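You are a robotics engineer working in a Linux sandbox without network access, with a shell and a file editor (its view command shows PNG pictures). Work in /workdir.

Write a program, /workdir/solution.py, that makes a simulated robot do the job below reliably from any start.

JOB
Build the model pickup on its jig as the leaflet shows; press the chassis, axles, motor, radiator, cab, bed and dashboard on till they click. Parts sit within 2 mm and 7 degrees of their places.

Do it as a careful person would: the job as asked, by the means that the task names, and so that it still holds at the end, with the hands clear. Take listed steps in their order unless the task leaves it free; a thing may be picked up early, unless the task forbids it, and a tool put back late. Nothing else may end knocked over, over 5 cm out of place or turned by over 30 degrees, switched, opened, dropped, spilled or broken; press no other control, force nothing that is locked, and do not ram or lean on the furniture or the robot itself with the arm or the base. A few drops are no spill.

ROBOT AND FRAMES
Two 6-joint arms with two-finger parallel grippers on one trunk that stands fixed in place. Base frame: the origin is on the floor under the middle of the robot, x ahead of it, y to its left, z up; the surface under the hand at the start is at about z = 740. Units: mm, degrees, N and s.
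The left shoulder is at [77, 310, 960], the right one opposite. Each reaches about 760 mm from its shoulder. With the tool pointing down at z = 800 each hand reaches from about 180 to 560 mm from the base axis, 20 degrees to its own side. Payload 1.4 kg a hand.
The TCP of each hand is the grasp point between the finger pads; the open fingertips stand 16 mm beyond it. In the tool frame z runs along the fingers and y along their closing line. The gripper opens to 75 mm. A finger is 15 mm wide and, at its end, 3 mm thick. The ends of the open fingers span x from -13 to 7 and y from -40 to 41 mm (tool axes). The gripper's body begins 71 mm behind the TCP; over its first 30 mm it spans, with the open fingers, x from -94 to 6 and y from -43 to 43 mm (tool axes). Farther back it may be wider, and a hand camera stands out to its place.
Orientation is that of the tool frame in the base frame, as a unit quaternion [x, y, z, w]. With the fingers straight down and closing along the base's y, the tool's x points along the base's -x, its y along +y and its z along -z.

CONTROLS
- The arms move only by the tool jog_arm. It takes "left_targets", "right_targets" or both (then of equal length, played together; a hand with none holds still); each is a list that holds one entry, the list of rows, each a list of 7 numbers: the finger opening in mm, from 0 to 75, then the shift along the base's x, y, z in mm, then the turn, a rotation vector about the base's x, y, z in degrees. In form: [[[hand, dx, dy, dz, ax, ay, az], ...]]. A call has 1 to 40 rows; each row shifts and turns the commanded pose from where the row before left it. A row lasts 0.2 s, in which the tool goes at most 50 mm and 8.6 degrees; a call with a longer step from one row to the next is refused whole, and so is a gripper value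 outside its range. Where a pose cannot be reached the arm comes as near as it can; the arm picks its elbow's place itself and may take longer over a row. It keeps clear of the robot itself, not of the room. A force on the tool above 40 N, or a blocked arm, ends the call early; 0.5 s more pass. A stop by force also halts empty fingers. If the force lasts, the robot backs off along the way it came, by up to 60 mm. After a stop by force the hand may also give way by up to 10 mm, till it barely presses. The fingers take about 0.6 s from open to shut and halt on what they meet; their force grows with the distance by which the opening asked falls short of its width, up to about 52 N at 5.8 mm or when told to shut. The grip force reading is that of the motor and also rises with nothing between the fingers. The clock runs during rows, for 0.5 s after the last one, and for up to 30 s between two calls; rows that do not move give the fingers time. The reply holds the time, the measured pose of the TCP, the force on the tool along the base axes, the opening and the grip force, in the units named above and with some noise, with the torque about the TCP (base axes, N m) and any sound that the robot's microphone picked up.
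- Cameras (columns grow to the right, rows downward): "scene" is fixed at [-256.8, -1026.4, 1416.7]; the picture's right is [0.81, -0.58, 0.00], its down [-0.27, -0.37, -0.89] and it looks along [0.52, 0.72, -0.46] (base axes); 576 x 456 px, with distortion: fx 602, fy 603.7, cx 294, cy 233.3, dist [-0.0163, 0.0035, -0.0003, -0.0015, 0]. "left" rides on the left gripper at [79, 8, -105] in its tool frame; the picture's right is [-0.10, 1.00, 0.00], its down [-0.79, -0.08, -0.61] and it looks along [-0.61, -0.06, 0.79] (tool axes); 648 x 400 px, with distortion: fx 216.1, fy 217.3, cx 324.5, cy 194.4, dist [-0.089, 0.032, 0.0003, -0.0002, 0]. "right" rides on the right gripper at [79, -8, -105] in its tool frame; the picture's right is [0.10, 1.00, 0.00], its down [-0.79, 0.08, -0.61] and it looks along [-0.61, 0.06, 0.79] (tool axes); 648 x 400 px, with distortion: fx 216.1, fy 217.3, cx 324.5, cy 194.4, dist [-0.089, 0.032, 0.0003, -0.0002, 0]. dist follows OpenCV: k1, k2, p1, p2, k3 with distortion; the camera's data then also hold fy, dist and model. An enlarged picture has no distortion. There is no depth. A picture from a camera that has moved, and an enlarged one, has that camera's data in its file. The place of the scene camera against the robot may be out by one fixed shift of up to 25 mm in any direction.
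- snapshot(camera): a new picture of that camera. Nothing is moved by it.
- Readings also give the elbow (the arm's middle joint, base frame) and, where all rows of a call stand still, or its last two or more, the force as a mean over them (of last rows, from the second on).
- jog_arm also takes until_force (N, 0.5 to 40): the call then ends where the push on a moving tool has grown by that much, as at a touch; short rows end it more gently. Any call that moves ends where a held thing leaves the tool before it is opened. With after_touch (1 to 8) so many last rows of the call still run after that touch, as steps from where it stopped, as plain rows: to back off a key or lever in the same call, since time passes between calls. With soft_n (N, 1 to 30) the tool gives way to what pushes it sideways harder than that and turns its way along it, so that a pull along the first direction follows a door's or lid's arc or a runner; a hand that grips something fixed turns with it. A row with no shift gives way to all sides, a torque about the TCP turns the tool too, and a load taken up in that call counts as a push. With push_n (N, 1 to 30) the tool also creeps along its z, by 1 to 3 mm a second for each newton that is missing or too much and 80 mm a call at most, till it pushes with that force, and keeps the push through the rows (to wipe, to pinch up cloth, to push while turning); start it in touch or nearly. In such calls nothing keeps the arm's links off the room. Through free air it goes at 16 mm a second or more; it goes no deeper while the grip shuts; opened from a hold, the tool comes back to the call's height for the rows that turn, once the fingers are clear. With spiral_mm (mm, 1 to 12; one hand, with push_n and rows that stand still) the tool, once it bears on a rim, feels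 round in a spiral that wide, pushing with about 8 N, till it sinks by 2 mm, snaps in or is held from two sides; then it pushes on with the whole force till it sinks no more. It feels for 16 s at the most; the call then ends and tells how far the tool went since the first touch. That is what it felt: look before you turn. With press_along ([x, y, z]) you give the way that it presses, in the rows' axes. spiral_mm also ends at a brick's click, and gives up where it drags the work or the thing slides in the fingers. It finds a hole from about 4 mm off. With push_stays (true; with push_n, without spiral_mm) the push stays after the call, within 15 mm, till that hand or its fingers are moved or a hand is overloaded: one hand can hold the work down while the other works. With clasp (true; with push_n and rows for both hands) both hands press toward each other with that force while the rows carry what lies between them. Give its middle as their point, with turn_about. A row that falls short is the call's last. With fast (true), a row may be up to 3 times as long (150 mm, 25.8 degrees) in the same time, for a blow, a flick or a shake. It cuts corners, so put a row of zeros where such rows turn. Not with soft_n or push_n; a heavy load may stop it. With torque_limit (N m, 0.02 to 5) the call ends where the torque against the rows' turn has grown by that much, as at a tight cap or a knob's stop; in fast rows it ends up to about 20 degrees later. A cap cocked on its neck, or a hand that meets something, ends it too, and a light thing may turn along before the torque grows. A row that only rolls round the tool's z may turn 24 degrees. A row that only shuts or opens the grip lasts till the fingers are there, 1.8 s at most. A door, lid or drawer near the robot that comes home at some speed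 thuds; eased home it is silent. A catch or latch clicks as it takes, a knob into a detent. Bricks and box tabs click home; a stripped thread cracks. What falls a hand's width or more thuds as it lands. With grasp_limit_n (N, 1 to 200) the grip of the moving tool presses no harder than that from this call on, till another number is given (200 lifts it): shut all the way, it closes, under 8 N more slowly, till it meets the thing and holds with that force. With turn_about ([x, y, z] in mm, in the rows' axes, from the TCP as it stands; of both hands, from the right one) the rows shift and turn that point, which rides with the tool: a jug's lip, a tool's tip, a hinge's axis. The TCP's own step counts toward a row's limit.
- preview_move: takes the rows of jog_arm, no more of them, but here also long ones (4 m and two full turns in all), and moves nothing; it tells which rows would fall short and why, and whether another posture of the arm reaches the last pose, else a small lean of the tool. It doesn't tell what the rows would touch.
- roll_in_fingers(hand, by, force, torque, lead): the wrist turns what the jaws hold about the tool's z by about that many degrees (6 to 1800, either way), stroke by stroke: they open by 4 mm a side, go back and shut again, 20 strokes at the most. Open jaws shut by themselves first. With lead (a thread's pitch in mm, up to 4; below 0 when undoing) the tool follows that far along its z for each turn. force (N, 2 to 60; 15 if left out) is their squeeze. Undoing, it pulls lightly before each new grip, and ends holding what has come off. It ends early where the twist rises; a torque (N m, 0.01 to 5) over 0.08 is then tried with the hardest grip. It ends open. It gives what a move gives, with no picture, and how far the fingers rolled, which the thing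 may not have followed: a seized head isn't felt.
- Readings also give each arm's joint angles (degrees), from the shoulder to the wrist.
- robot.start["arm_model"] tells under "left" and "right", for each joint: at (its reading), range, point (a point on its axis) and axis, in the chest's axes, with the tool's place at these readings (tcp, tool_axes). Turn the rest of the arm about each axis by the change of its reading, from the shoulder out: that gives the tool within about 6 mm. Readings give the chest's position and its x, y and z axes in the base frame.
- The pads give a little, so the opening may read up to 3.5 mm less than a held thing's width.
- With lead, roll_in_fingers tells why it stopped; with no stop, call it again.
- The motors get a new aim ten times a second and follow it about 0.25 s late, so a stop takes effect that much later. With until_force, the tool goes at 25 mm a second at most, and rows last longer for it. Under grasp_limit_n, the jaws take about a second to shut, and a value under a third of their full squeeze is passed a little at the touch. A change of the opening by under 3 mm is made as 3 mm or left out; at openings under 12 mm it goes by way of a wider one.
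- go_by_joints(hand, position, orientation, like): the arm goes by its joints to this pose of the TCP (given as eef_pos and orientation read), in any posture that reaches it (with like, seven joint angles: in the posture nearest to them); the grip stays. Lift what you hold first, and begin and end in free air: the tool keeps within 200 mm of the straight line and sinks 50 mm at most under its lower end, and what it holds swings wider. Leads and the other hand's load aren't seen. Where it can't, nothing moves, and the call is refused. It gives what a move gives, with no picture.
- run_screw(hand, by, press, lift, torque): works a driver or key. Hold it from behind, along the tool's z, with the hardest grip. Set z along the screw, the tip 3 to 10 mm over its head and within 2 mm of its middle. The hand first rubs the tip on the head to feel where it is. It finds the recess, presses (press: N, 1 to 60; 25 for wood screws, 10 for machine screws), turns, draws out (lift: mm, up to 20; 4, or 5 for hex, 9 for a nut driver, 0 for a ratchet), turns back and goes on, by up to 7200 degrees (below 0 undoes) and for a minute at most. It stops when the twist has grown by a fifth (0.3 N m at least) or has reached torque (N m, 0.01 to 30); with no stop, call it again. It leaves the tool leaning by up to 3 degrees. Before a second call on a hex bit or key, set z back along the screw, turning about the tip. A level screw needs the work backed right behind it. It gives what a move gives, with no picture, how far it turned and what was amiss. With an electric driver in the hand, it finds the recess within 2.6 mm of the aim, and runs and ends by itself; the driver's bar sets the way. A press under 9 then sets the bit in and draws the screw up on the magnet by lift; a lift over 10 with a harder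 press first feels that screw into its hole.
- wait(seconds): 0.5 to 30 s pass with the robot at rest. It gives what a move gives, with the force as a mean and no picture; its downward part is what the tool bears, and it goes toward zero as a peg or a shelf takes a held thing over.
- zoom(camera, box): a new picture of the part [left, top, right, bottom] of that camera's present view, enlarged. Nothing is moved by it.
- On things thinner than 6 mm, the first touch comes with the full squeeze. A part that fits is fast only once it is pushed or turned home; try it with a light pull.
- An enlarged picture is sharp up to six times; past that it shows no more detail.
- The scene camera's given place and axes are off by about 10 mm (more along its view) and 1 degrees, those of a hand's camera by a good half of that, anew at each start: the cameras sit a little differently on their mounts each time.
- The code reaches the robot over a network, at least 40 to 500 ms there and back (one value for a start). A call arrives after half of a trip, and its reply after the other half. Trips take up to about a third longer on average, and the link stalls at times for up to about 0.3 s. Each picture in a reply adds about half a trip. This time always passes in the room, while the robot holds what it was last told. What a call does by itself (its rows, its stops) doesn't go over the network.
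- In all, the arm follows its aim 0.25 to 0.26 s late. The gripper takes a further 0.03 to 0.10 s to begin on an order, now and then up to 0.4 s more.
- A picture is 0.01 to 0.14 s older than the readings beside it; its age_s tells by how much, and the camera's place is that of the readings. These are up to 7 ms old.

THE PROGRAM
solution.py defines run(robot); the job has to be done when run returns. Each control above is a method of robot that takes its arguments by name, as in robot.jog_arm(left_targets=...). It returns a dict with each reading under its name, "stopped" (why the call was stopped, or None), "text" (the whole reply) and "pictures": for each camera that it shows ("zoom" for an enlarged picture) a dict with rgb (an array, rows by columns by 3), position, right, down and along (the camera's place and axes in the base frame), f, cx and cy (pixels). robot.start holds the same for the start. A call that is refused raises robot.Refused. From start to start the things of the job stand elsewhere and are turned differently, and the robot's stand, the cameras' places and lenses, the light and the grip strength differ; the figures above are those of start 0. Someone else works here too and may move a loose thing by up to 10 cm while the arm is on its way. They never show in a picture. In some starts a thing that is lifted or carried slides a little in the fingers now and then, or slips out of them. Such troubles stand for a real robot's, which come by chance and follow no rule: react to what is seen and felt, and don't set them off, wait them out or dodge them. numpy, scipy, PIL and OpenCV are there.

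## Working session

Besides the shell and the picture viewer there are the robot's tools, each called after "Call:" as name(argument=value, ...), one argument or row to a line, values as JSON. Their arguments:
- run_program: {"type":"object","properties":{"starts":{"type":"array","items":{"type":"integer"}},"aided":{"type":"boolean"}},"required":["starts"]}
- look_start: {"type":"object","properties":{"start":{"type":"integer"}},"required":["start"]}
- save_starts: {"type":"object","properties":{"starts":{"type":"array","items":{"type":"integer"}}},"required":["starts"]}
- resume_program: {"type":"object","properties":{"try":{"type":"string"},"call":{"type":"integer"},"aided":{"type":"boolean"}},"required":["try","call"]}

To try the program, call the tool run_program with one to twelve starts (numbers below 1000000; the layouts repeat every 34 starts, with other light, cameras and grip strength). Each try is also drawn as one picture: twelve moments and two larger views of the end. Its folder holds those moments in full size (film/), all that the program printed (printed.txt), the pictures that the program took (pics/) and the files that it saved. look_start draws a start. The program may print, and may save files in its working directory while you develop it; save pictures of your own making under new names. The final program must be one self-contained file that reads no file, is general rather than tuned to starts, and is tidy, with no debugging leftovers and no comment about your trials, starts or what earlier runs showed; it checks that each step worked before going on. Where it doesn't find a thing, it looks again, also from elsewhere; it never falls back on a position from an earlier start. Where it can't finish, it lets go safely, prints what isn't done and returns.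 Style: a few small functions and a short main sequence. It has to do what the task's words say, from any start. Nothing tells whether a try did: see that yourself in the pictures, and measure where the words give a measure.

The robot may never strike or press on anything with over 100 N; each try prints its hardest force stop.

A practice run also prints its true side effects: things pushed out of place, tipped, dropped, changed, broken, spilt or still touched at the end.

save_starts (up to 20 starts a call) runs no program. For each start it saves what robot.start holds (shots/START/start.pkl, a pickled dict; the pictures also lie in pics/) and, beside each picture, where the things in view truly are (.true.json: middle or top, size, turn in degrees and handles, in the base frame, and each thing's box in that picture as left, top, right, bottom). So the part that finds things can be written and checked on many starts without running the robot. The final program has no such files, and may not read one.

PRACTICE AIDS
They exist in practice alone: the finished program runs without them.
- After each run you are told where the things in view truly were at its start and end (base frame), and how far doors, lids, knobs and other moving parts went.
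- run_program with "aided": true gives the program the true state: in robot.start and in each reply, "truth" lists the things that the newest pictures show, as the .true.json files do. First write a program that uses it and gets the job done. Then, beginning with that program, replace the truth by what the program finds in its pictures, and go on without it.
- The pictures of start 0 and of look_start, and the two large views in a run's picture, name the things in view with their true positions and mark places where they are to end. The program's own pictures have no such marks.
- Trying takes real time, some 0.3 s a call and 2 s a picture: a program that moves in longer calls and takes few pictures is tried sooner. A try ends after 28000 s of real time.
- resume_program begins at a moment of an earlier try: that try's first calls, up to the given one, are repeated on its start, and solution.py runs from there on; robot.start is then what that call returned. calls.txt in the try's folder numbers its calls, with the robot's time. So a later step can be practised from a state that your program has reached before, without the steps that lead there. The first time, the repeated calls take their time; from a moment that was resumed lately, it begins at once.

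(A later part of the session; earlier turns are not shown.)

```bash
cd /workdir && cat src/12_handling.py
```

```text
# ---------------------------------------------------------------- looking closely

def close_up(arm, view, shape, frame):
    """An enlarged picture of a shape, from where the view was just taken."""
    return arm.enlarge(view, view.pixels(apply(frame, shape.outline + 8 * unit(shape.outline - shape.middle))))


def look_closely(bench, thing, count, known=()):
    """Wide and enlarged pictures of a thing from so many new sides, taken by the nearer arm if it can."""
    wide, close = [], []
    for arm in sorted(bench.arms, key=lambda arm: norm(apply(arm.calibration.base, shoulder(arm.side)) - thing.middle)):
        for distance in (140, 200):
            tools = bench.vantages(arm, [thing.middle], distance + thing.kind.shape.radius) if len(wide) < count else ()
            for _ in range(count - len(wide) if len(tools) else 0):
                view = bench.go_and_look(arm, tools, thing.samples, [*known, *wide], bench.around(thing))
                if view:
                    wide.append(view)
                    close.append(close_up(arm, view, thing.kind.shape, thing.pose))
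    return wide, close


def likeliest(bench, thing, guesses, views, count):
    """The fits of a thing near the guesses, best first. Those that would float or lie inside of others come to nothing."""
    found, points = [examine(thing.kind, guess, views, bench.around(thing), count) for guess in guesses], bench.points(thing)
    for one in found:
        sunk = max((np.mean(other.kind.shape.depth(apply(inv(other.pose), one.inner[::5]), 1) < 0) for other in bench.beside(thing)), default=0)
        one.quality -= (sunk > 0.1 or drop_of(one, points) > 6) + 0.04 * askew(one.kind, one.pose)
    return sorted(found, key=lambda one: -one.evidence)


def inspect(bench, thing, count=2):
    """Makes sure how a thing lies, also if it has shifted or tumbled; tells whether it is there."""
    kind = thing.kind
    for _ in range(3):
        (wide, close), middle, reach = look_closely(bench, thing, count), thing.middle[:2].round(), 50 + round(kind.shape.radius)
        space = Space(wide + close, middle - reach, middle + reach)
        wanted = space.unexplained(bench.beside(thing)) & (norm(space.places - middle, axis=-1) < 40)
        guesses = [thing.pose] + [guess for _, guess in space.guesses(kind, wanted, 3)]
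        guesses += [stepped(kind.shape, guess, np.r_[0, 0, 0, 180 * Z]) for guess in guesses if kind is not WHEEL]
        found = likeliest(bench, thing, guesses, wide + close, count)
        if wide and kind.grips and (found[0].quality < GOOD or any(move.part.kind is kind for move in bench.failed_moves[-1:])):
            wide, close = (some + more for some, more in zip((wide, close), look_closely(bench, thing, 2, wide)))
            guesses = distinct(kind, [one.pose for one in found])[:4]
            guesses += tumbled_guesses(kind, wide, thing.middle, bench.beside(thing), guesses)
            found = likeliest(bench, thing, guesses, wide + close, 4)
        if found[0].quality < FAIR:
            return False
        shift, thing.pose, thing.quality = norm(found[0].middle - thing.middle), found[0].pose, found[0].quality
        if shift < 8:
            return True
    return False


def check_suspects(bench, kind):
    """While a part of a kind is missing, looks closely at the best suspects."""
    for suspect in [suspect for suspect in bench.suspects if suspect.kind is kind][:3]:
        if kind in bench.missing(PARTS):
            bench.suspects.remove(suspect)
            bench.add([suspect] if inspect(bench, suspect) else [])


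def locate(bench, kind, near):
    """The thing of a kind, not yet built in, that lies nearest to a place. It has just been seen closely."""
    surveyed = False
    for _ in range(4):
        check_suspects(bench, kind)
        things = [thing for thing in bench.all_of(kind) if not thing.built_in]
        if things:
            thing = min(things, key=lambda thing: norm(thing.middle - near))
            if inspect(bench, thing, 2 if thing.loose else 4):
                return thing
            bench.things.remove(thing)
            look_around(bench, thing.middle)
        elif not surveyed:
            take_stock(bench)
            surveyed = True
    raise Mishap(f"no {kind.name} is to be seen")


def in_axes(frame, *sigmas):
    """A doubt given along a frame's axes, in those of the world."""
    axes = np.kron(np.eye(2), frame[:3, :3])
    return axes @ doubt(*sigmas) @ axes.T


def fit_here(bench, arm, view, thing, spread):
    """Fits a thing to an enlargement of the view just taken; gives its pose and the share of its edges found."""
    close = close_up(arm, view, thing.kind.shape, thing.pose)
    return fit(thing.kind.shape, thing.pose, [close], spread, bench.around(thing))[::2]


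def see_load(bench, arm, view, sigmas, slip):
    """Finds the load in the fingers, with doubts along the tool's axes. Its pose there is taken over if it
    has changed by more than the slip, in mm or in two degrees."""
    load, shape = arm.load, arm.load.kind.shape
    load.pose = arm.tool @ arm.held
    views = [close_up(arm, view, shape, load.pose)]
    frame, _, support = fit(shape, load.pose, views, in_axes(arm.tool, *sigmas), bench.around(load))
    if support < 0.5:
        wider, _, wider_support = fit(shape, load.pose, views, in_axes(arm.tool, 4, 0.5, 4, 1, 10, 1), bench.around(load))
        frame, support = (wider, wider_support) if wider_support > support + 0.08 else (frame, support)
    if support < POOR:
        raise Mishap("it has shifted in the fingers")
    step = step_to(load.pose @ pose(shape.middle), frame @ pose(shape.middle))
    if max(norm(step[:3]), norm(step[3:]) / 2) > slip:
        arm.hold(load, inv(arm.tool) @ frame)


def fit_truck(bench, guess, views, reach):
    """Fits the jig with all that is on it, flat on the mat; gives its pose and the share of its edges found."""
    truck = bench.truck
    group = Group([(thing.kind.shape, inv(truck[0].pose) @ thing.pose) for thing in truck])
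    return fit(group, guess, views, doubt(reach, reach, 0.05, 0.02, 0.02, reach / 2), bench.around(*truck))[::2]


def see_truck(bench, arm, view, slot):
    """Makes sure that the jig still stands where it stood, or follows it if it has slid a little.
    The chassis hides too much of the bare jig for that."""
    if slot.kind is CHASSIS:
        return
    close = arm.enlarge(view, view.pixels(apply(slot.place, 60 * np.array([X, Y, -X, -Y]))))
    frame, support = fit_truck(bench, slot.jig.pose, [close], 2)
    if support < POOR:
        bench.truck_lost = True
        raise Mishap("the jig has moved")
    trust = 0 if np.isnan(support) else 1 if norm(step_to(slot.place, frame @ slot.on_jig)[:3]) > 1 else 0.5
    bench.move_truck(moved(slot.jig.pose, trust * step_to(slot.jig.pose, frame)))


def find_truck(bench):
    """Finds the jig anew, with the parts on it."""
    jig = bench.truck[0]
    low, high = jig.middle[:2].round() - 220, jig.middle[:2].round() + 220
    views = look_over(bench, low, high, 3, ())
    space = Space(views, low, high)
    guesses = [jig.pose] + [guess @ flip for _, guess in space.guesses(JIG, space.seen, 3) for flip in TWO_WAYS]
    fits = [fit_truck(bench, guess, best_views(views, Thing(JIG, guess).samples, 4), 4) for guess in guesses]
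    frame, support = max(fits, key=lambda found: np.nan_to_num(found[1]))
    if not support > FAIR:
        raise Mishap("the jig is not to be seen")
    bench.move_truck(frame)
    bench.move_truck(fit_truck(bench, jig.pose, look_closely(bench, jig, 4)[1], 1)[0])
    bench.truck_lost = False


# ---------------------------------------------------------------- handling parts

SLIDING = 1.5, 0.2, 1.5, 0.3, 3, 0.3


def let_go(arm, opening):
    """Opens the fingers and draws them back."""
    if arm.load:
        arm.release()
    arm.grip(opening)
    arm.straight(arm.tool @ pose(-STAND_OFF * Z), stride=10)


def pick(bench, move):
    """Takes a part up."""
    arm, part = move.arm, move.part
    part.pose = move.source
    arm.grip(move.openings[0])
    bench.travel(arm, part.pose @ move.grip @ pose(-STAND_OFF * Z))
    frame, support = fit_here(bench, arm, arm.look(), part, doubt(1, 1, 0.3, 0.5, 0.5, 1))
    if support < POOR or norm(frame[:3, 3] - part.pose[:3, 3]) > 3:
        raise Mishap("it is no longer where it was")
    part.pose, tool = frame, frame @ move.grip
    try:
        for short, across, along in ((STAND_OFF - 7, 2, 3), (6, 2, 3), (0, 1, 1.2)):
            if not arm.creep(tool @ pose(-short * Z), -tool[:3, 2], across, along):
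                raise Mishap("the fingers met something")
        arm.grip(0)
        if abs(arm.gap - move.width + 1) > 3:
            raise Mishap("the fingers did not close on it as they should")
        arm.hold(part, moved(pose(), step_to(pose(), inv(arm.tool) @ tool) * (1, 0, 1, 0, 1, 0)) @ inv(move.grip))
        see_load(bench, arm, arm.look(), (0.4, 0.8, 0.4, 0.7, 0.7, 1), 0)
    except Mishap:
        let_go(arm, move.openings[0])
        raise
    arm.straight(moved(arm.tool, LIFT * move.way))


def set_down(bench, arm, tool, opening):
    """Leaves the load on the mat, with the tool in about a pose."""
    part = arm.load
    bench.travel(arm, moved(tool, LIFT * Z))
    try:
        see_load(bench, arm, arm.look(), SLIDING, 1.5)
    except Mishap:
        tool = moved(tool, 5 * Z)
    else:
        tool = moved(tool, -min(room_below(part.kind.shape.outline, tool @ arm.held), room_below(hand_shape(opening).outline, tool) - 1) * Z)
    arm.straight(moved(tool, 5 * Z), stride=8, rest=2)
    arm.creep(tool, Z, 2, 1.2)
    arm.straight(moved(arm.tool, -2 * Z))
    let_go(arm, opening)
    part.pose = settled(part.kind, part.pose)


class Push:
    """A push against a slot's way, from the tool's present pose. It is to bring a point that rides with the tool to a goal."""

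    def __init__(self, arm, slot, rider, goal):
        self.arm, self.slot, self.rider, self.goal = arm, slot, rider, goal
        self.lead, self.clicks, self.force, self.stopped = arm.lead, arm.clicks, 0, False
        self.end = moved(arm.tool, -self.height * slot.way)

    @property
    def off(self):
        return apply(self.arm.tool, self.rider) - self.goal

    @property
    def height(self):
        """How far there is to go; the readings tell less by what the links bend."""
        return self.off @ self.slot.way + FLEX * self.force

    def steer(self, shift):
        """Shifts the line along which it aims."""
        self.end = moved(self.end, shift - self.slot.way * (shift @ self.slot.way))

    def aim(self, height, force=0, stride=8, sway=0):
        """Aims so that the tool, held up at a height, pushes with a force. It may sway round a circle meanwhile."""
        circle = self.slot.around(np.arange(9) * 60) * np.c_[[0.5, 1, 1, 1, 1, 1, 1, 0.5, 0]] if sway else np.zeros((1, 3))
        postures = self.arm.joints(moved(self.end, (height - FLEX * force) * self.slot.way + sway * circle)) + self.lead
        self.stopped = not self.arm.through([self.arm.pushing(q, -force * self.slot.way, self.goal) for q in postures], stride=stride)
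        self.force = 0 if self.stopped else force
        self.slot.clicked |= self.slot.clicks and self.arm.clicks > self.clicks

    def seek(self, tips):
        """Rubs a part over the tips of its pegs, steering it toward them; tells whether it slid on."""
        force = self.slot.forces[0]
        self.aim(tips - 1.5, stride=2)
        self.aim(tips - 1.5, force, stride=4)
        for sway in (3, 4) if self.slot.from_above else (2.5, 3, 3.5, 4, 4.5):
            if tips - 2.7 < self.height < tips + 3:
                self.steer(-0.8 * self.off)
                self.aim(tips - 1.5, force, 6, sway)
        return self.height <= tips - 2.7

    def press(self, sway=0):
        """Pushes harder step by step, till the part clicks or has gone as far as it can."""
        for force in self.slot.forces[1:]:
            if not self.slot.clicked and not self.stopped and norm(self.arm.force) < 35 and self.height > -3:
                self.aim(min(self.height, 3), force, sway=sway)

    def ease(self, back):
        """Takes the push off, aiming so far back from where the part is."""
        self.aim(self.height + back, stride=15)

    def follow(self):
        """Shifts its line to that on which the part has come to run."""
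        self.steer(apply(self.arm.tool, self.rider) - apply(self.end, self.rider))


def proud(slot, frame):
    """How far a part in a pose stands out of a slot; not a number if it is not on its pegs at all."""
    step = min(step_to(slot.place @ slot.kind.turns, frame), key=lambda step: norm(step[3:]))
    height, tilt = step[:3] @ slot.way, norm(np.cross(step[3:], slot.way) if slot.kind is WHEEL else step[3:])
    return height if height < slot.depth - 2 and norm(np.cross(step[:3], slot.way)) < 2.5 and tilt < 10 else np.nan


def seen_proud(bench, arm, view, slot, part, if_hidden):
    """The same for the part that should be in a slot, as seen in the view just taken."""
    part.pose = slot.place
    frame, support = fit_here(bench, arm, view, part, doubt(*(0.6 + 2 * abs(slot.way)), 1.5, 1.5, 1.5))
    return if_hidden if np.isnan(support) else proud(slot, frame) if support > FAIR else np.nan


def push_on(bench, arm, slot, target):
    """Pushes the load from just before its pegs onto them; tells whether it is heard or seen to be on."""
    push = Push(arm, slot, arm.held[:3, 3], target[:3, 3])
    if not push.seek(slot.depth):
        push.ease(4 if slot.from_above else 1)
        return slot.clicked
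    for sway in (0, 3, 4):
        push.press(sway)
        push.ease(4 if slot.from_above else -3)
        height = 0 if slot.clicked else seen_proud(bench, arm, arm.look(), slot, arm.load, 0)
        if slot.clicks or not height > 1:
            break
        push.follow()
    return np.isfinite(height)


def enter(bench, arm, slot, target):
    """Brings the load from before its slot onto the pegs, or else back again; tells whether it is on."""
    def tool_at(height):
        return moved(target, height * slot.way) @ inv(arm.held)

    arm.through([arm.exact_joints(tool_at(height)) for height in (LIFT + 3, LIFT - 5)], stride=4)
    arm.creep(tool_at(LIFT - 8), slot.way, 1, 2)
    arm.look()
    if arm.creep(tool_at(slot.depth + 2), slot.way, 0.55, 2) and push_on(bench, arm, slot, target):
        return True
    arm.straight(tool_at(LIFT), stride=8)
    return False


def mount(bench, slot, move):
    """Puts the load into its slot."""
    arm, turned = move.arm, inv(slot.place) @ move.target
    bench.travel(arm, moved(move.target, LIFT * slot.way) @ inv(arm.held))
    for k, offset in enumerate(np.c_[[0, 0, 1, 1, 1.5, 1.5, 2, 2]] * slot.around(np.arange(8) * 140)):
        view = arm.look()
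        see_load(bench, arm, view, SLIDING, 0 if k else 1.5)
        see_truck(bench, arm, view, slot)
        slid = step_to(pose(), arm.held @ move.grip)
        if norm(slid[:3]) > 5 or norm(slid[3:]) > 10:
            raise Mishap("it has slid in the fingers")
        if enter(bench, arm, slot, moved(slot.place @ turned, offset)):
            let_go(arm, move.openings[1])
            slot.part = move.part
            return
    bench.truck_lost = True
    raise Mishap("it does not go onto its pegs")


def press_home(bench, slot):
    """Presses the part in a slot with the shut fingertips."""
    arm, tool = plan_press(bench, slot)
    if abs(arm.tool[2, 3] - tool[2, 3]) < 60:
        bench.travel(arm, moved(arm.tool, 30 * Z))
    arm.opening = 0
    bench.travel(arm, moved(tool, 25 * slot.way))
    arm.look()
    arm.straight(moved(tool, 12 * slot.way), stride=8)
    arm.creep(moved(tool, 7 * slot.way), slot.way, 1.5, 2)
    spot = apply(slot.place, slot.spot)
    push = Push(arm, slot, apply(inv(tool), spot), spot)
    push.aim(-1, stride=3)
    push.press()
    push.ease(4)
    slot.presses += 1
    arm.straight(moved(tool, 25 * slot.way), stride=10)


def height_in(bench, slot):
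    """How far the part in a slot stands proud. If it is out of the slot, it counts as loose again."""
    part = slot.part
    arm = min(bench.arms, key=lambda arm: norm(arm.tool[:3, 3] - part.middle))
    if norm(arm.tool[:3, 3] - part.middle) < 120:
        view = arm.look()
        see_truck(bench, arm, view, slot)
        height = seen_proud(bench, arm, view, slot, part, np.nan)
        if abs(height) < 1.3:
            return height
    if not inspect(bench, part, 3) or np.isnan(proud(slot, part.pose)):
        slot.part, part.built_in = None, False
        raise Mishap("it is not in its place")
    height, part.pose = proud(slot, part.pose), slot.place
    return height


# ---------------------------------------------------------------- the job

def put_back(bench, move):
    """Leaves the load of a failed move on the mat; if there is no way there, on whatever lies below it."""
    arm = move.arm
    try:
        set_down(bench, arm, plan_put_back(bench, move), move.openings[0])
    except Mishap:
        if arm.load:
            arm.load.pose = arm.tool @ arm.held
            arm.straight(moved(arm.tool, -drop_of(arm.load, bench.points(arm.load)) * Z), stride=5)
            let_go(arm, move.openings[0])


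def carry(bench, move, slot=None):
    """Makes a move, into the slot if one is given. If it fails, the part is put back, or expected below where it was lost."""
    try:
        pick(bench, move)
        if slot:
            mount(bench, slot, move)
        else:
            set_down(bench, move.arm, move.target @ move.grip, move.openings[1])
    except Mishap:
        bench.failed_moves.append(move)
        if move.arm.load:
            put_back(bench, move)
        move.part.pose = moved(move.part.pose, -drop_of(move.part, bench.points(move.part)) * Z)
        raise


def set_aside(bench, part):
    """Moves a loose part to a free spot; tells whether there was a way to."""
    move = inspect(bench, part) and plan_aside(bench, part)
    if move:
        carry(bench, move)
    return bool(move)


def nudge(bench, part):
    """Slides a part that cannot be gripped where it lies, with the shut fingertips."""
    arm, tool, stroke = plan_nudge(bench, part)
    arm.grip(0)
    bench.travel(arm, tool @ pose(-STAND_OFF * Z))
    arm.look()
    arm.straight(tool @ pose(-8 * Z), stride=8)
    if arm.creep(tool, -tool[:3, 2], 2, 1.5):
        arm.straight(moved(tool, stroke), stride=4)
        part.pose = moved(part.pose, 0.8 * stroke)
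        arm.straight(moved(tool, 0.8 * stroke), stride=5)
    let_go(arm, 0)


def clear_site(bench):
    """Sets aside the parts that the truck would shut in before it is their turn."""
    for part in [thing for thing in bench.things if thing.loose]:
        earlier = bench.model[:[slot.kind for slot in bench.slots].index(part.kind)]
        if room_from(earlier, apply(part.pose, part.kind.shape.outline)).min() < 18:
            attempt(set_aside, bench, part, [])


def make_room(bench, part, slot):
    """Sets aside a loose part that stands in the way of another, or of its slot; or else nudges that one into the open."""
    def distance(other):
        return min(room_from([other], thing.samples).min() for thing in (part, Thing(part.kind, slot.place)))

    near = sorted((other for other in bench.things if other.loose and other is not part and distance(other) < 130), key=distance)
    needed = next((near[:k + 1] for k in range(len(near)) if plan(bench, part, slot, near[:k + 1])), [])
    if not any(set_aside(bench, other) for other in reversed(needed)):
        if plan_aside(bench, part):
            raise Mishap("the fingers find no way to put it in")
        nudge(bench, part)


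def check(bench, slot):
    """Tells whether the part in a slot is home. If not, it is pressed; a wheel counts as loose, to be put on anew."""
    part, limit = slot.part, min(1.3 + 0.4 * slot.checks, 2.1)
    part.pose, slot.checks = slot.place, slot.checks + 1
    part.built_in = slot.clicked or height_in(bench, slot) < limit and (not slot.clicks or slot.presses >= 3)
    if not part.built_in and slot.from_above:
        press_home(bench, slot)
    elif not part.built_in:
        slot.part = None
    return part.built_in


def advance(bench, slot):
    """Does the next thing that it takes to fill a slot; tells whether its part is home."""
    if bench.truck_lost:
        find_truck(bench)
    elif slot.part is None:
        part = locate(bench, slot.kind, slot.place[:3, 3])
        move = plan(bench, part, slot)
        if move:
            carry(bench, move, slot if move.last else None)
        else:
            make_room(bench, part, slot)
    else:
        return check(bench, slot)
    return False


def attempt(step, bench, subject, mishaps):
    """Takes a step with a part or a slot; a mishap is told of and added to the list."""
    try:
        return step(bench, subject)
    except Mishap as mishap:
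        print(f"{subject.kind.name}: {mishap}")
        mishaps.append(str(mishap))


def fill(bench, slot):
    """Gets a part home in a slot, coping with what goes wrong unless it does so again and again; tells whether it is home."""
    mishaps = []
    return any(attempt(advance, bench, slot, mishaps) for _ in range(20) if max(map(mishaps.count, mishaps), default=0) < 4)


def build(bench):
    """Builds the pickup; gives the slots that are not filled."""
    take_stock(bench, get_bearings(bench))
    jig = locate(bench, JIG, 0)
    jig.pose = settled(JIG, jig.pose)
    bench.slots = leaflet_steps(jig)
    clear_site(bench)
    for k, slot in enumerate(bench.slots):
        if not fill(bench, slot):
            return bench.slots[k:]
    return [slot for slot in bench.slots if not fill(bench, slot)]


def run(robot):
    bench = Bench([Arm(robot, "right"), Arm(robot, "left")])
    try:
        undone = ", ".join(slot.kind.name for slot in build(bench))
        print(f"Not built in: {undone}." if undone else "The pickup is built.")
        for arm in bench.arms:
            bench.park(arm)
    except (Mishap, robot.Refused) as mishap:
        print(f"The pickup is not built: {mishap}.")
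```

```bash
cd /workdir && cat src/11_planning.py
```

```text
# ---------------------------------------------------------------- planning grips

STAND_OFF, LIFT, REGRIP_COST = 35, 31, 12


def pad_area(shape, tool, width):
    """The smaller of the two areas in which the pads bear on a shape."""
    x, y, z = apply(inv(tool), shape.skin[:, :3]).T
    under = (z < 16) & (z > -13) & (x < 6) & (x > -7 + 0.86 * (z - 16))
    return min(shape.skin[under & (abs(side * y - width / 2) < 0.8), 6].sum() for side in (1, -1))


@lru_cache(None)
def grips_of(kind):
    """All ways to hold a kind of part: the tool's poses in its frame, the widths and the costs."""
    found = []
    for axis, width, cost, *places in kind.grips:
        frame, hand = pose(rotation=Rotation.align_vectors([axis], [Y])[0].as_matrix()), hand_shape(round(width + 2))
        for place, angle, flip in itertools.product(places, range(0, 360, 10), TWO_WAYS):
            for depth in (17.5, 15, 12.5, 8, 3):
                tool = pose(place) @ frame @ spin(1, angle) @ flip @ pose((1, 0, -depth))
                if room_in(hand, tool, kind.shape.cloud, 1) < 0.3:
                    break
                area = pad_area(kind.shape, tool, width)
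                found += [(tool, width, cost + 100 / area)] if area >= 20 else []
    return tuple(map(np.array, zip(*found)))


def lean_of(tools):
    return np.degrees(np.arccos(-tools[..., 2, 2].clip(-1, 1)))


def lean_cost(tools):
    return (lean_of(tools) / 35) ** 2 + (lean_of(tools) / 42) ** 6


@lru_cache(None)
def releases_of(kind):
    """The steady rests of a kind of part; for each of them and each grip, the tool's pose in which to let it go,
    and the cost. A hand that would lean far lets it go tipped or just above the mat, so that it falls into its rest."""
    rests, steadiness = map(np.array, zip(*[rest for k, rest in enumerate(kind.rests) if k == 0 or rest[1] > 13]))
    grips, steadiness = grips_of(kind)[0], steadiness[:, None].clip(10)
    tools, tilt = rests[:, None] @ grips, np.linspace(0, np.minimum(0.65 * steadiness, 28), 4)
    tools = pose(rotation=turn(tilt[..., None] * unit(np.cross(Z, tools[..., :3, 2])))) @ tools
    part, hand = (apply(frames, shape.outline)[..., 2].min(-1) for frames, shape in ((tools @ inv(grips), kind.shape), (tools, hand_shape(40))))
    fall = np.maximum(part - hand + 1.5, 0)
    costs = np.where(fall < 7, (60 * fall + 4 * tilt) / steadiness + 20 * tools[..., 2, 1] ** 2, np.inf)
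    best = (costs + lean_cost(tools)).argmin(0), *np.indices(costs.shape[1:])
    return rests, moved(tools, (fall - part)[..., None] * Z)[best], costs[best]


def poses_around(tools, way):
    """The tool's poses at a part, drawn back empty, and lifted with it."""
    return tools, tools @ pose(-STAND_OFF * Z), moved(tools, LIFT * way)


def stand_between(points, eye, spot):
    """Whether any of the points block the line of sight to a spot, well before it."""
    along = (points - eye) @ unit(spot - eye)
    return ((((points - eye) ** 2).sum(1) - along ** 2 < 9) & (along > 0) & (along < norm(spot - eye) - 25)).any()


class Stage:
    """For some poses of a part and all its grips: the tool's poses, and what they cost each arm."""

    def __init__(self, bench, kind, points, tools, costs=0, way=Z, care=1):
        self.arms, self.shape, self.points, self.tools, self.way, self.care = bench.arms, kind.shape, points, tools, way, care
        self.grips, self.widths, _ = grips_of(kind)
        self.costs, self.openings = np.full((len(tools), len(self.arms), len(self.grips)), np.inf), {}
        costs = costs + care * lean_cost(tools)
        where, which = np.nonzero((lean_of(tools) < 72) & np.isfinite(costs))
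        clear = room_below(hand_shape(40).outline, tools[where, which]) > 1.2
        where, which = where[clear], which[clear]
        for k, arm in enumerate(self.arms):
            margin = np.min([arm.margin(near) for near in poses_around(tools[where, which], way)], 0)
            self.costs[where, k, which] = np.where(margin > 2, costs[where, which] + 5 * np.exp(-margin.clip(0) / 5), np.inf)

    def check(self, where, arm, which):
        """Adds the cost of a lack of room or sight, and finds the opening that leaves most; tells whether that was news."""
        if (where, arm, which) in self.openings:
            return False
        tool, width, part = self.tools[where, which], self.widths[which], inv(self.grips[which])
        at, back, lifted = poses_around(tool, self.way)
        points = self.points[((self.points - apply(tool, (0, 0, -60))) ** 2).sum(1) < 170 ** 2]

        def room_on(hand, frame):
            """The hand's room between the part and a pose beside it. The distance from the trunk is less sure."""
            frames = np.array([at, (at + frame) / 2, frame])
            return min(*(room_in(hand, frame, points, 6) for frame in frames), room_at_trunk(self.arms[arm], frames, hand).min() / 3)

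        room = min(room_on(hand_shape(round(width)), lifted), room_in(self.shape, lifted @ part, points, 6))
        blind = stand_between(points, apply(lifted, self.arms[arm].calibration.mount[:3, 3]), apply(lifted @ part, self.shape.middle))
        opened, points = (-np.inf, 0), np.r_[points, apply(tool @ part, self.shape.cloud)]
        for opening in sorted({min(OPEN, round(width + 2 * slack)) for slack in (7, 4, 2.5, 1.5)}, reverse=True):
            if room > 0.5 and opened[0] < min(room, (opening - width) / 2):
                opened = max(opened, (min(room, room_on(hand_shape(opening), back)), opening))
        room = min(opened[0], room_below(hand_shape(max(opened[1], round(width))).outline, tool) + 1.5)
        self.costs[where, arm, which] += 8 * np.exp(-room / 1.5) + 4 * self.care * blind if room > 0.5 else np.inf
        self.openings[where, arm, which] = opened[1]
        return True

    def check_all(self):
        for entry in np.argwhere(np.isfinite(self.costs)):
            self.check(*entry)


@dataclass
class Move:
    """A part is taken in one pose and left in another; the openings are those of the fingers there."""
    part: Thing
    arm: Arm
    grip: np.ndarray
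    width: float
    source: np.ndarray
    target: np.ndarray
    openings: tuple
    way: np.ndarray
    last: bool


def cheapest_route(grip_costs, start, goal, leave=None, take=None):
    """The cost of the cheapest route, and its stops as (stage, pose, arm, grip)."""
    arrival = goal.costs.min(0) + grip_costs
    values, stations = [arrival], []
    for _ in range(3 if leave else 0):
        stations.append((take.costs + values[-1]).min((1, 2)) + REGRIP_COST)
        values.append(np.minimum(arrival, (leave.costs + stations[-1][:, None, None]).min(0) + grip_costs))
    totals = start.costs + values.pop()
    where, *how = np.unravel_index(totals.argmin(), totals.shape)
    route = [(start, where, *how)]
    while stations:
        onward, after = leave.costs[:, how[0], how[1]] + stations.pop(), values.pop()
        if onward.min() >= goal.costs[:, how[0], how[1]].min():
            break
        where = onward.argmin()
        route.append((leave, where, *how))
        how = np.unravel_index((take.costs[where] + after).argmin(), after.shape)
        route.append((take, where, *how))
    return totals.min(), route + [(goal, goal.costs[:, how[0], how[1]].argmin(), *how)]


def checked_route(grip_costs, *stages):
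    while True:
        cost, route = cheapest_route(grip_costs, *stages)
        if cost == np.inf or not any([stage.check(*entry) for stage, *entry in route]):
            return cost, route


def free_spots(bench, part, count=7):
    """Roomy spots on the mat within easy reach, away from the truck."""
    spots = np.array([(x, y, 0.0) for x in range(30, 331, 15) for y in range(-330, 331, 15)])
    room = np.minimum(cKDTree(bench.points(part)[:, :2]).query(spots[:, :2])[0], room_from(bench.model, spots) - 12) - part.kind.shape.radius
    ahead = apply(inv(bench.arms[0].calibration.base), spots)[:, 0]
    worth = np.minimum(room, 60) - 0.1 * abs(ahead - 370) - 100 * (room < 12)
    found = []
    while len(found) < 3 or len(found) < count and worth.max() > -70:
        found.append(spots[worth.argmax()])
        worth[norm(spots - found[-1], axis=1) < 100] = -np.inf
    return np.array(found)


def on_the_mat(bench, part, points):
    """The stages in which a part is left at free spots of the mat, and taken up there again."""
    kind, places = part.kind, spin(2, np.arange(0, 360, 30), free_spots(bench, part)[:, None]).reshape(-1, 1, 1, 4, 4)
    rests, tools, costs = releases_of(kind)
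    leave, take = ((places @ some).reshape(-1, *tools.shape[1:]) for some in (tools, rests[:, None] @ grips_of(kind)[0]))
    others = np.vstack([points, *(apply(thing.pose, thing.kind.shape.cloud) for thing in bench.model)])
    taken = cKDTree(others[:, :2]).query(apply((places[:, 0] @ rests).reshape(-1, 4, 4), kind.shape.cloud[::9])[..., :2], distance_upper_bound=8)[0]
    costs = np.where(np.isfinite(taken).any(1)[:, None], np.inf, np.tile(costs, (len(places), 1)))
    return Stage(bench, kind, points, leave, costs), Stage(bench, kind, points, take)


def grip_costs_now(bench, kind):
    """What each grip costs each arm; those like one that failed cost more."""
    grips, _, costs = grips_of(kind)
    costs = np.tile(costs, (len(bench.arms), 1))
    for move in bench.failed_moves:
        if move.part.kind is kind:
            apart = np.min([norm(step_to(alike @ move.grip, grips), axis=1) for alike in kind.turns], 0) / 25
            costs += np.outer([6 if arm is move.arm else 2 for arm in bench.arms], np.exp(-apart ** 2))
    return costs


def way_up(bench, part):
    """The way in which a loose part is lifted: straight up, unless it hangs on an axle or lies under something."""
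    shape, points, base = part.kind.shape, bench.points(part), bench.arms[0].calibration.base

    def room(way):
        frames = moved(part.pose, np.r_[[LIFT / 2 * way], LIFT * way + np.outer((0, 15, 30, 50), Z)])
        return min(*(room_in(shape, frame, points, 5) for frame in frames), *room_at_shelf(shape, inv(base) @ frames[1:])) + 4 * way[2]

    ways = [slot.way for slot in bench.slots if slot.kind is part.kind and norm(part.pose[:3, 3] - slot.place[:3, 3]) < 18]
    return ways[0] if ways else max([Z, *(spin(2, range(0, 360, 30))[:, None] @ spin(1, (40, 72)))[..., :3, 2].reshape(-1, 3)], key=room)


def first_move(bench, part, route, last):
    (start, first, arm, which), (stage, second, _, _) = route[:2]
    grip = start.grips[which]
    return Move(part, bench.arms[arm], grip, start.widths[which], start.tools[first, which] @ inv(grip), stage.tools[second, which] @ inv(grip),
                (start.openings[first, arm, which], stage.openings[second, arm, which]), start.way, last)


def plan(bench, part, slot, without=()):
    """The first move on the cheapest route of a part to a slot, by way of the mat if need be; or None."""
    kind, points = part.kind, bench.points(part, *without)
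    grips, grip_costs = kind.turns[:, None] @ grips_of(kind)[0], grip_costs_now(bench, kind)
    start = Stage(bench, kind, points, part.pose @ grips, way=way_up(bench, part))
    goal = Stage(bench, kind, points, slot.place @ grips, way=slot.way, care=2 + slot.clicks)
    cost, route = checked_route(grip_costs, start, goal)
    if cost > REGRIP_COST + 5:
        start.check_all(), goal.check_all()
        cost, route = checked_route(grip_costs, start, goal, *on_the_mat(bench, part, points))
    return first_move(bench, part, route, len(route) == 2) if cost < np.inf else None


def plan_aside(bench, part):
    """A move of a part to a free spot of the mat, or None."""
    kind, points = part.kind, bench.points(part)
    start = Stage(bench, kind, points, part.pose @ kind.turns[:, None] @ grips_of(kind)[0], way=way_up(bench, part))
    start.check_all()
    cost, route = checked_route(grip_costs_now(bench, kind), start, on_the_mat(bench, part, points)[0])
    return first_move(bench, part, route, False) if cost < np.inf else None


def plan_put_back(bench, move):
    """The tool's pose in which to leave a part after a move has failed: held as it was found, at a roomy spot on the mat."""
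    arm, hand, points = move.arm, hand_shape(move.openings[0]), bench.points(move.part)
    lying = moved(move.source, -np.r_[move.source[:2, 3], apply(move.source, move.part.kind.shape.outline)[:, 2].min()])
    spots = np.r_[free_spots(bench, move.part), [move.source[:3, 3] * (1, 1, 0)]]
    frames = (spin(2, np.arange(0, 360, 30), spots[:, None]) @ lying).reshape(-1, 4, 4)

    def room(frame):
        tools = np.array(poses_around(frame @ move.grip, Z))
        return min(room_in(move.part.kind.shape, frame, points, 15), *room_at_trunk(arm, tools, hand), *arm.margin(tools),
                   *(room_in(hand, tool, points, 15) for tool in tools[:2]))

    return max(frames, key=room) @ move.grip


def plan_press(bench, slot):
    """An arm, and the pose in which its shut fingertips touch the part in a slot."""
    yaw, lean = np.array(list(itertools.product(range(-165, 181, 15), range(-30, 41, 10)))).T
    tools, hand, points = tool_down((0, 0, 0), yaw, lean), hand_shape(0), bench.points()
    tips = apply(tools, hand.corners[hand.corners[:, 2] > 15])
    reach = ((tips - tips.mean(1, keepdims=True)) @ slot.way).min(1, keepdims=True)
    tools = moved(tools, apply(slot.place, slot.spot) - tips.mean(1) - reach * slot.way)
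    margins = np.array([np.minimum(arm.margin(tools), arm.margin(moved(tools, 25 * slot.way))) for arm in bench.arms])
    costs = np.where(margins > 2, 5 * np.exp(-margins.clip(0) / 5) + (lean / 20) ** 2, np.inf)
    for k in np.flatnonzero(np.isfinite(costs).any(0)):
        room = min(room_in(hand, moved(tools[k], height * slot.way), points, 5) for height in (5, 15, 25))
        costs[:, k] += 8 * np.exp(-room / 1.5) if room > 1 else np.inf
    if costs.min() == np.inf:
        raise Mishap("no finger gets at it")
    arm, k = np.unravel_index(costs.argmin(), costs.shape)
    return bench.arms[arm], tools[k]


def strokes_for(bench, part, points):
    """The strokes by which a part can slide on the mat, those first that take it farthest from the trunk and from other things."""
    shape, strokes = part.kind.shape, 50 * spin(2, range(0, 360, 20))[:, :3, 0]
    rooms = np.array([[room_in(shape, frame, points, 30) for frame in moved(part.pose, np.outer(range(6), stroke) / 4)] for stroke in strokes])
    ahead, now = (apply(inv(bench.arms[0].calibration.base), part.middle + way)[..., 0].clip(0, 270) for way in (strokes, 0))
    free = (rooms.min(1) > min(rooms[0, 0], 3) - 0.5) & (ahead >= now) & on_mat(part.middle + strokes, -15)
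    free &= room_below(shape.outline, moved(part.pose, strokes)) > -2
    return strokes[free][np.argsort(-(ahead + rooms[:, -1] / 2)[free])]


def plan_nudge(bench, part):
    """An arm, the pose of its shut fingertips behind a part, and the stroke that pushes the part into the open."""
    hand, points, cloud = hand_shape(0), bench.points(part), apply(part.pose, part.kind.shape.cloud)
    tools = tool_down((0, 0, 0), *np.array(list(itertools.product(range(-165, 181, 15), range(0, 41, 10), (-40, -20, 0, 20, 40)))).T)
    tools = moved(tools, part.middle * (1, 1, 0) - apply(tools, [(0, 0, 16)])[:, 0])
    tools = moved(tools, np.outer(3 + part.heights[0] - apply(tools, hand.outline)[..., 2].min(1), Z))
    fingers = apply(tools, hand.edges[::2, :3])
    for stroke in strokes_for(bench, part, points):
        way = unit(stroke)
        in_line = abs((cloud - part.middle) @ np.cross(Z, way)) < 15
        front = np.where(fingers[..., 2] < part.heights[1] + 2, fingers @ way, -np.inf).max(1)
        behind = moved(tools, np.outer((cloud[in_line] @ way).min() - 4 - front, way))
        stops = np.array([behind @ pose(-STAND_OFF * Z), behind @ pose(-STAND_OFF / 2 * Z), behind, moved(behind, stroke / 2), moved(behind, stroke)])
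        margins = np.array([np.minimum(arm.margin(stops).min(0), room_at_trunk(arm, behind, hand)) for arm in bench.arms])
        costs = np.where(margins > 2, 8 * np.exp(-margins.clip(0) / 5) + lean_cost(behind), np.inf)
        for k, which in np.argwhere(costs < np.inf)[np.argsort(costs[costs < np.inf])]:
            if bench.room_on_way(bench.arms[k], bench.arms[k].joints(stops[:, which]), points, [(hand, pose())]) > 2 \
                    and min(room_in(hand, stop, cloud, 3) for stop in stops[:3, which]) > 2:
                return bench.arms[k], behind[which], stroke
    raise Mishap("the fingers find no way to take it")
```

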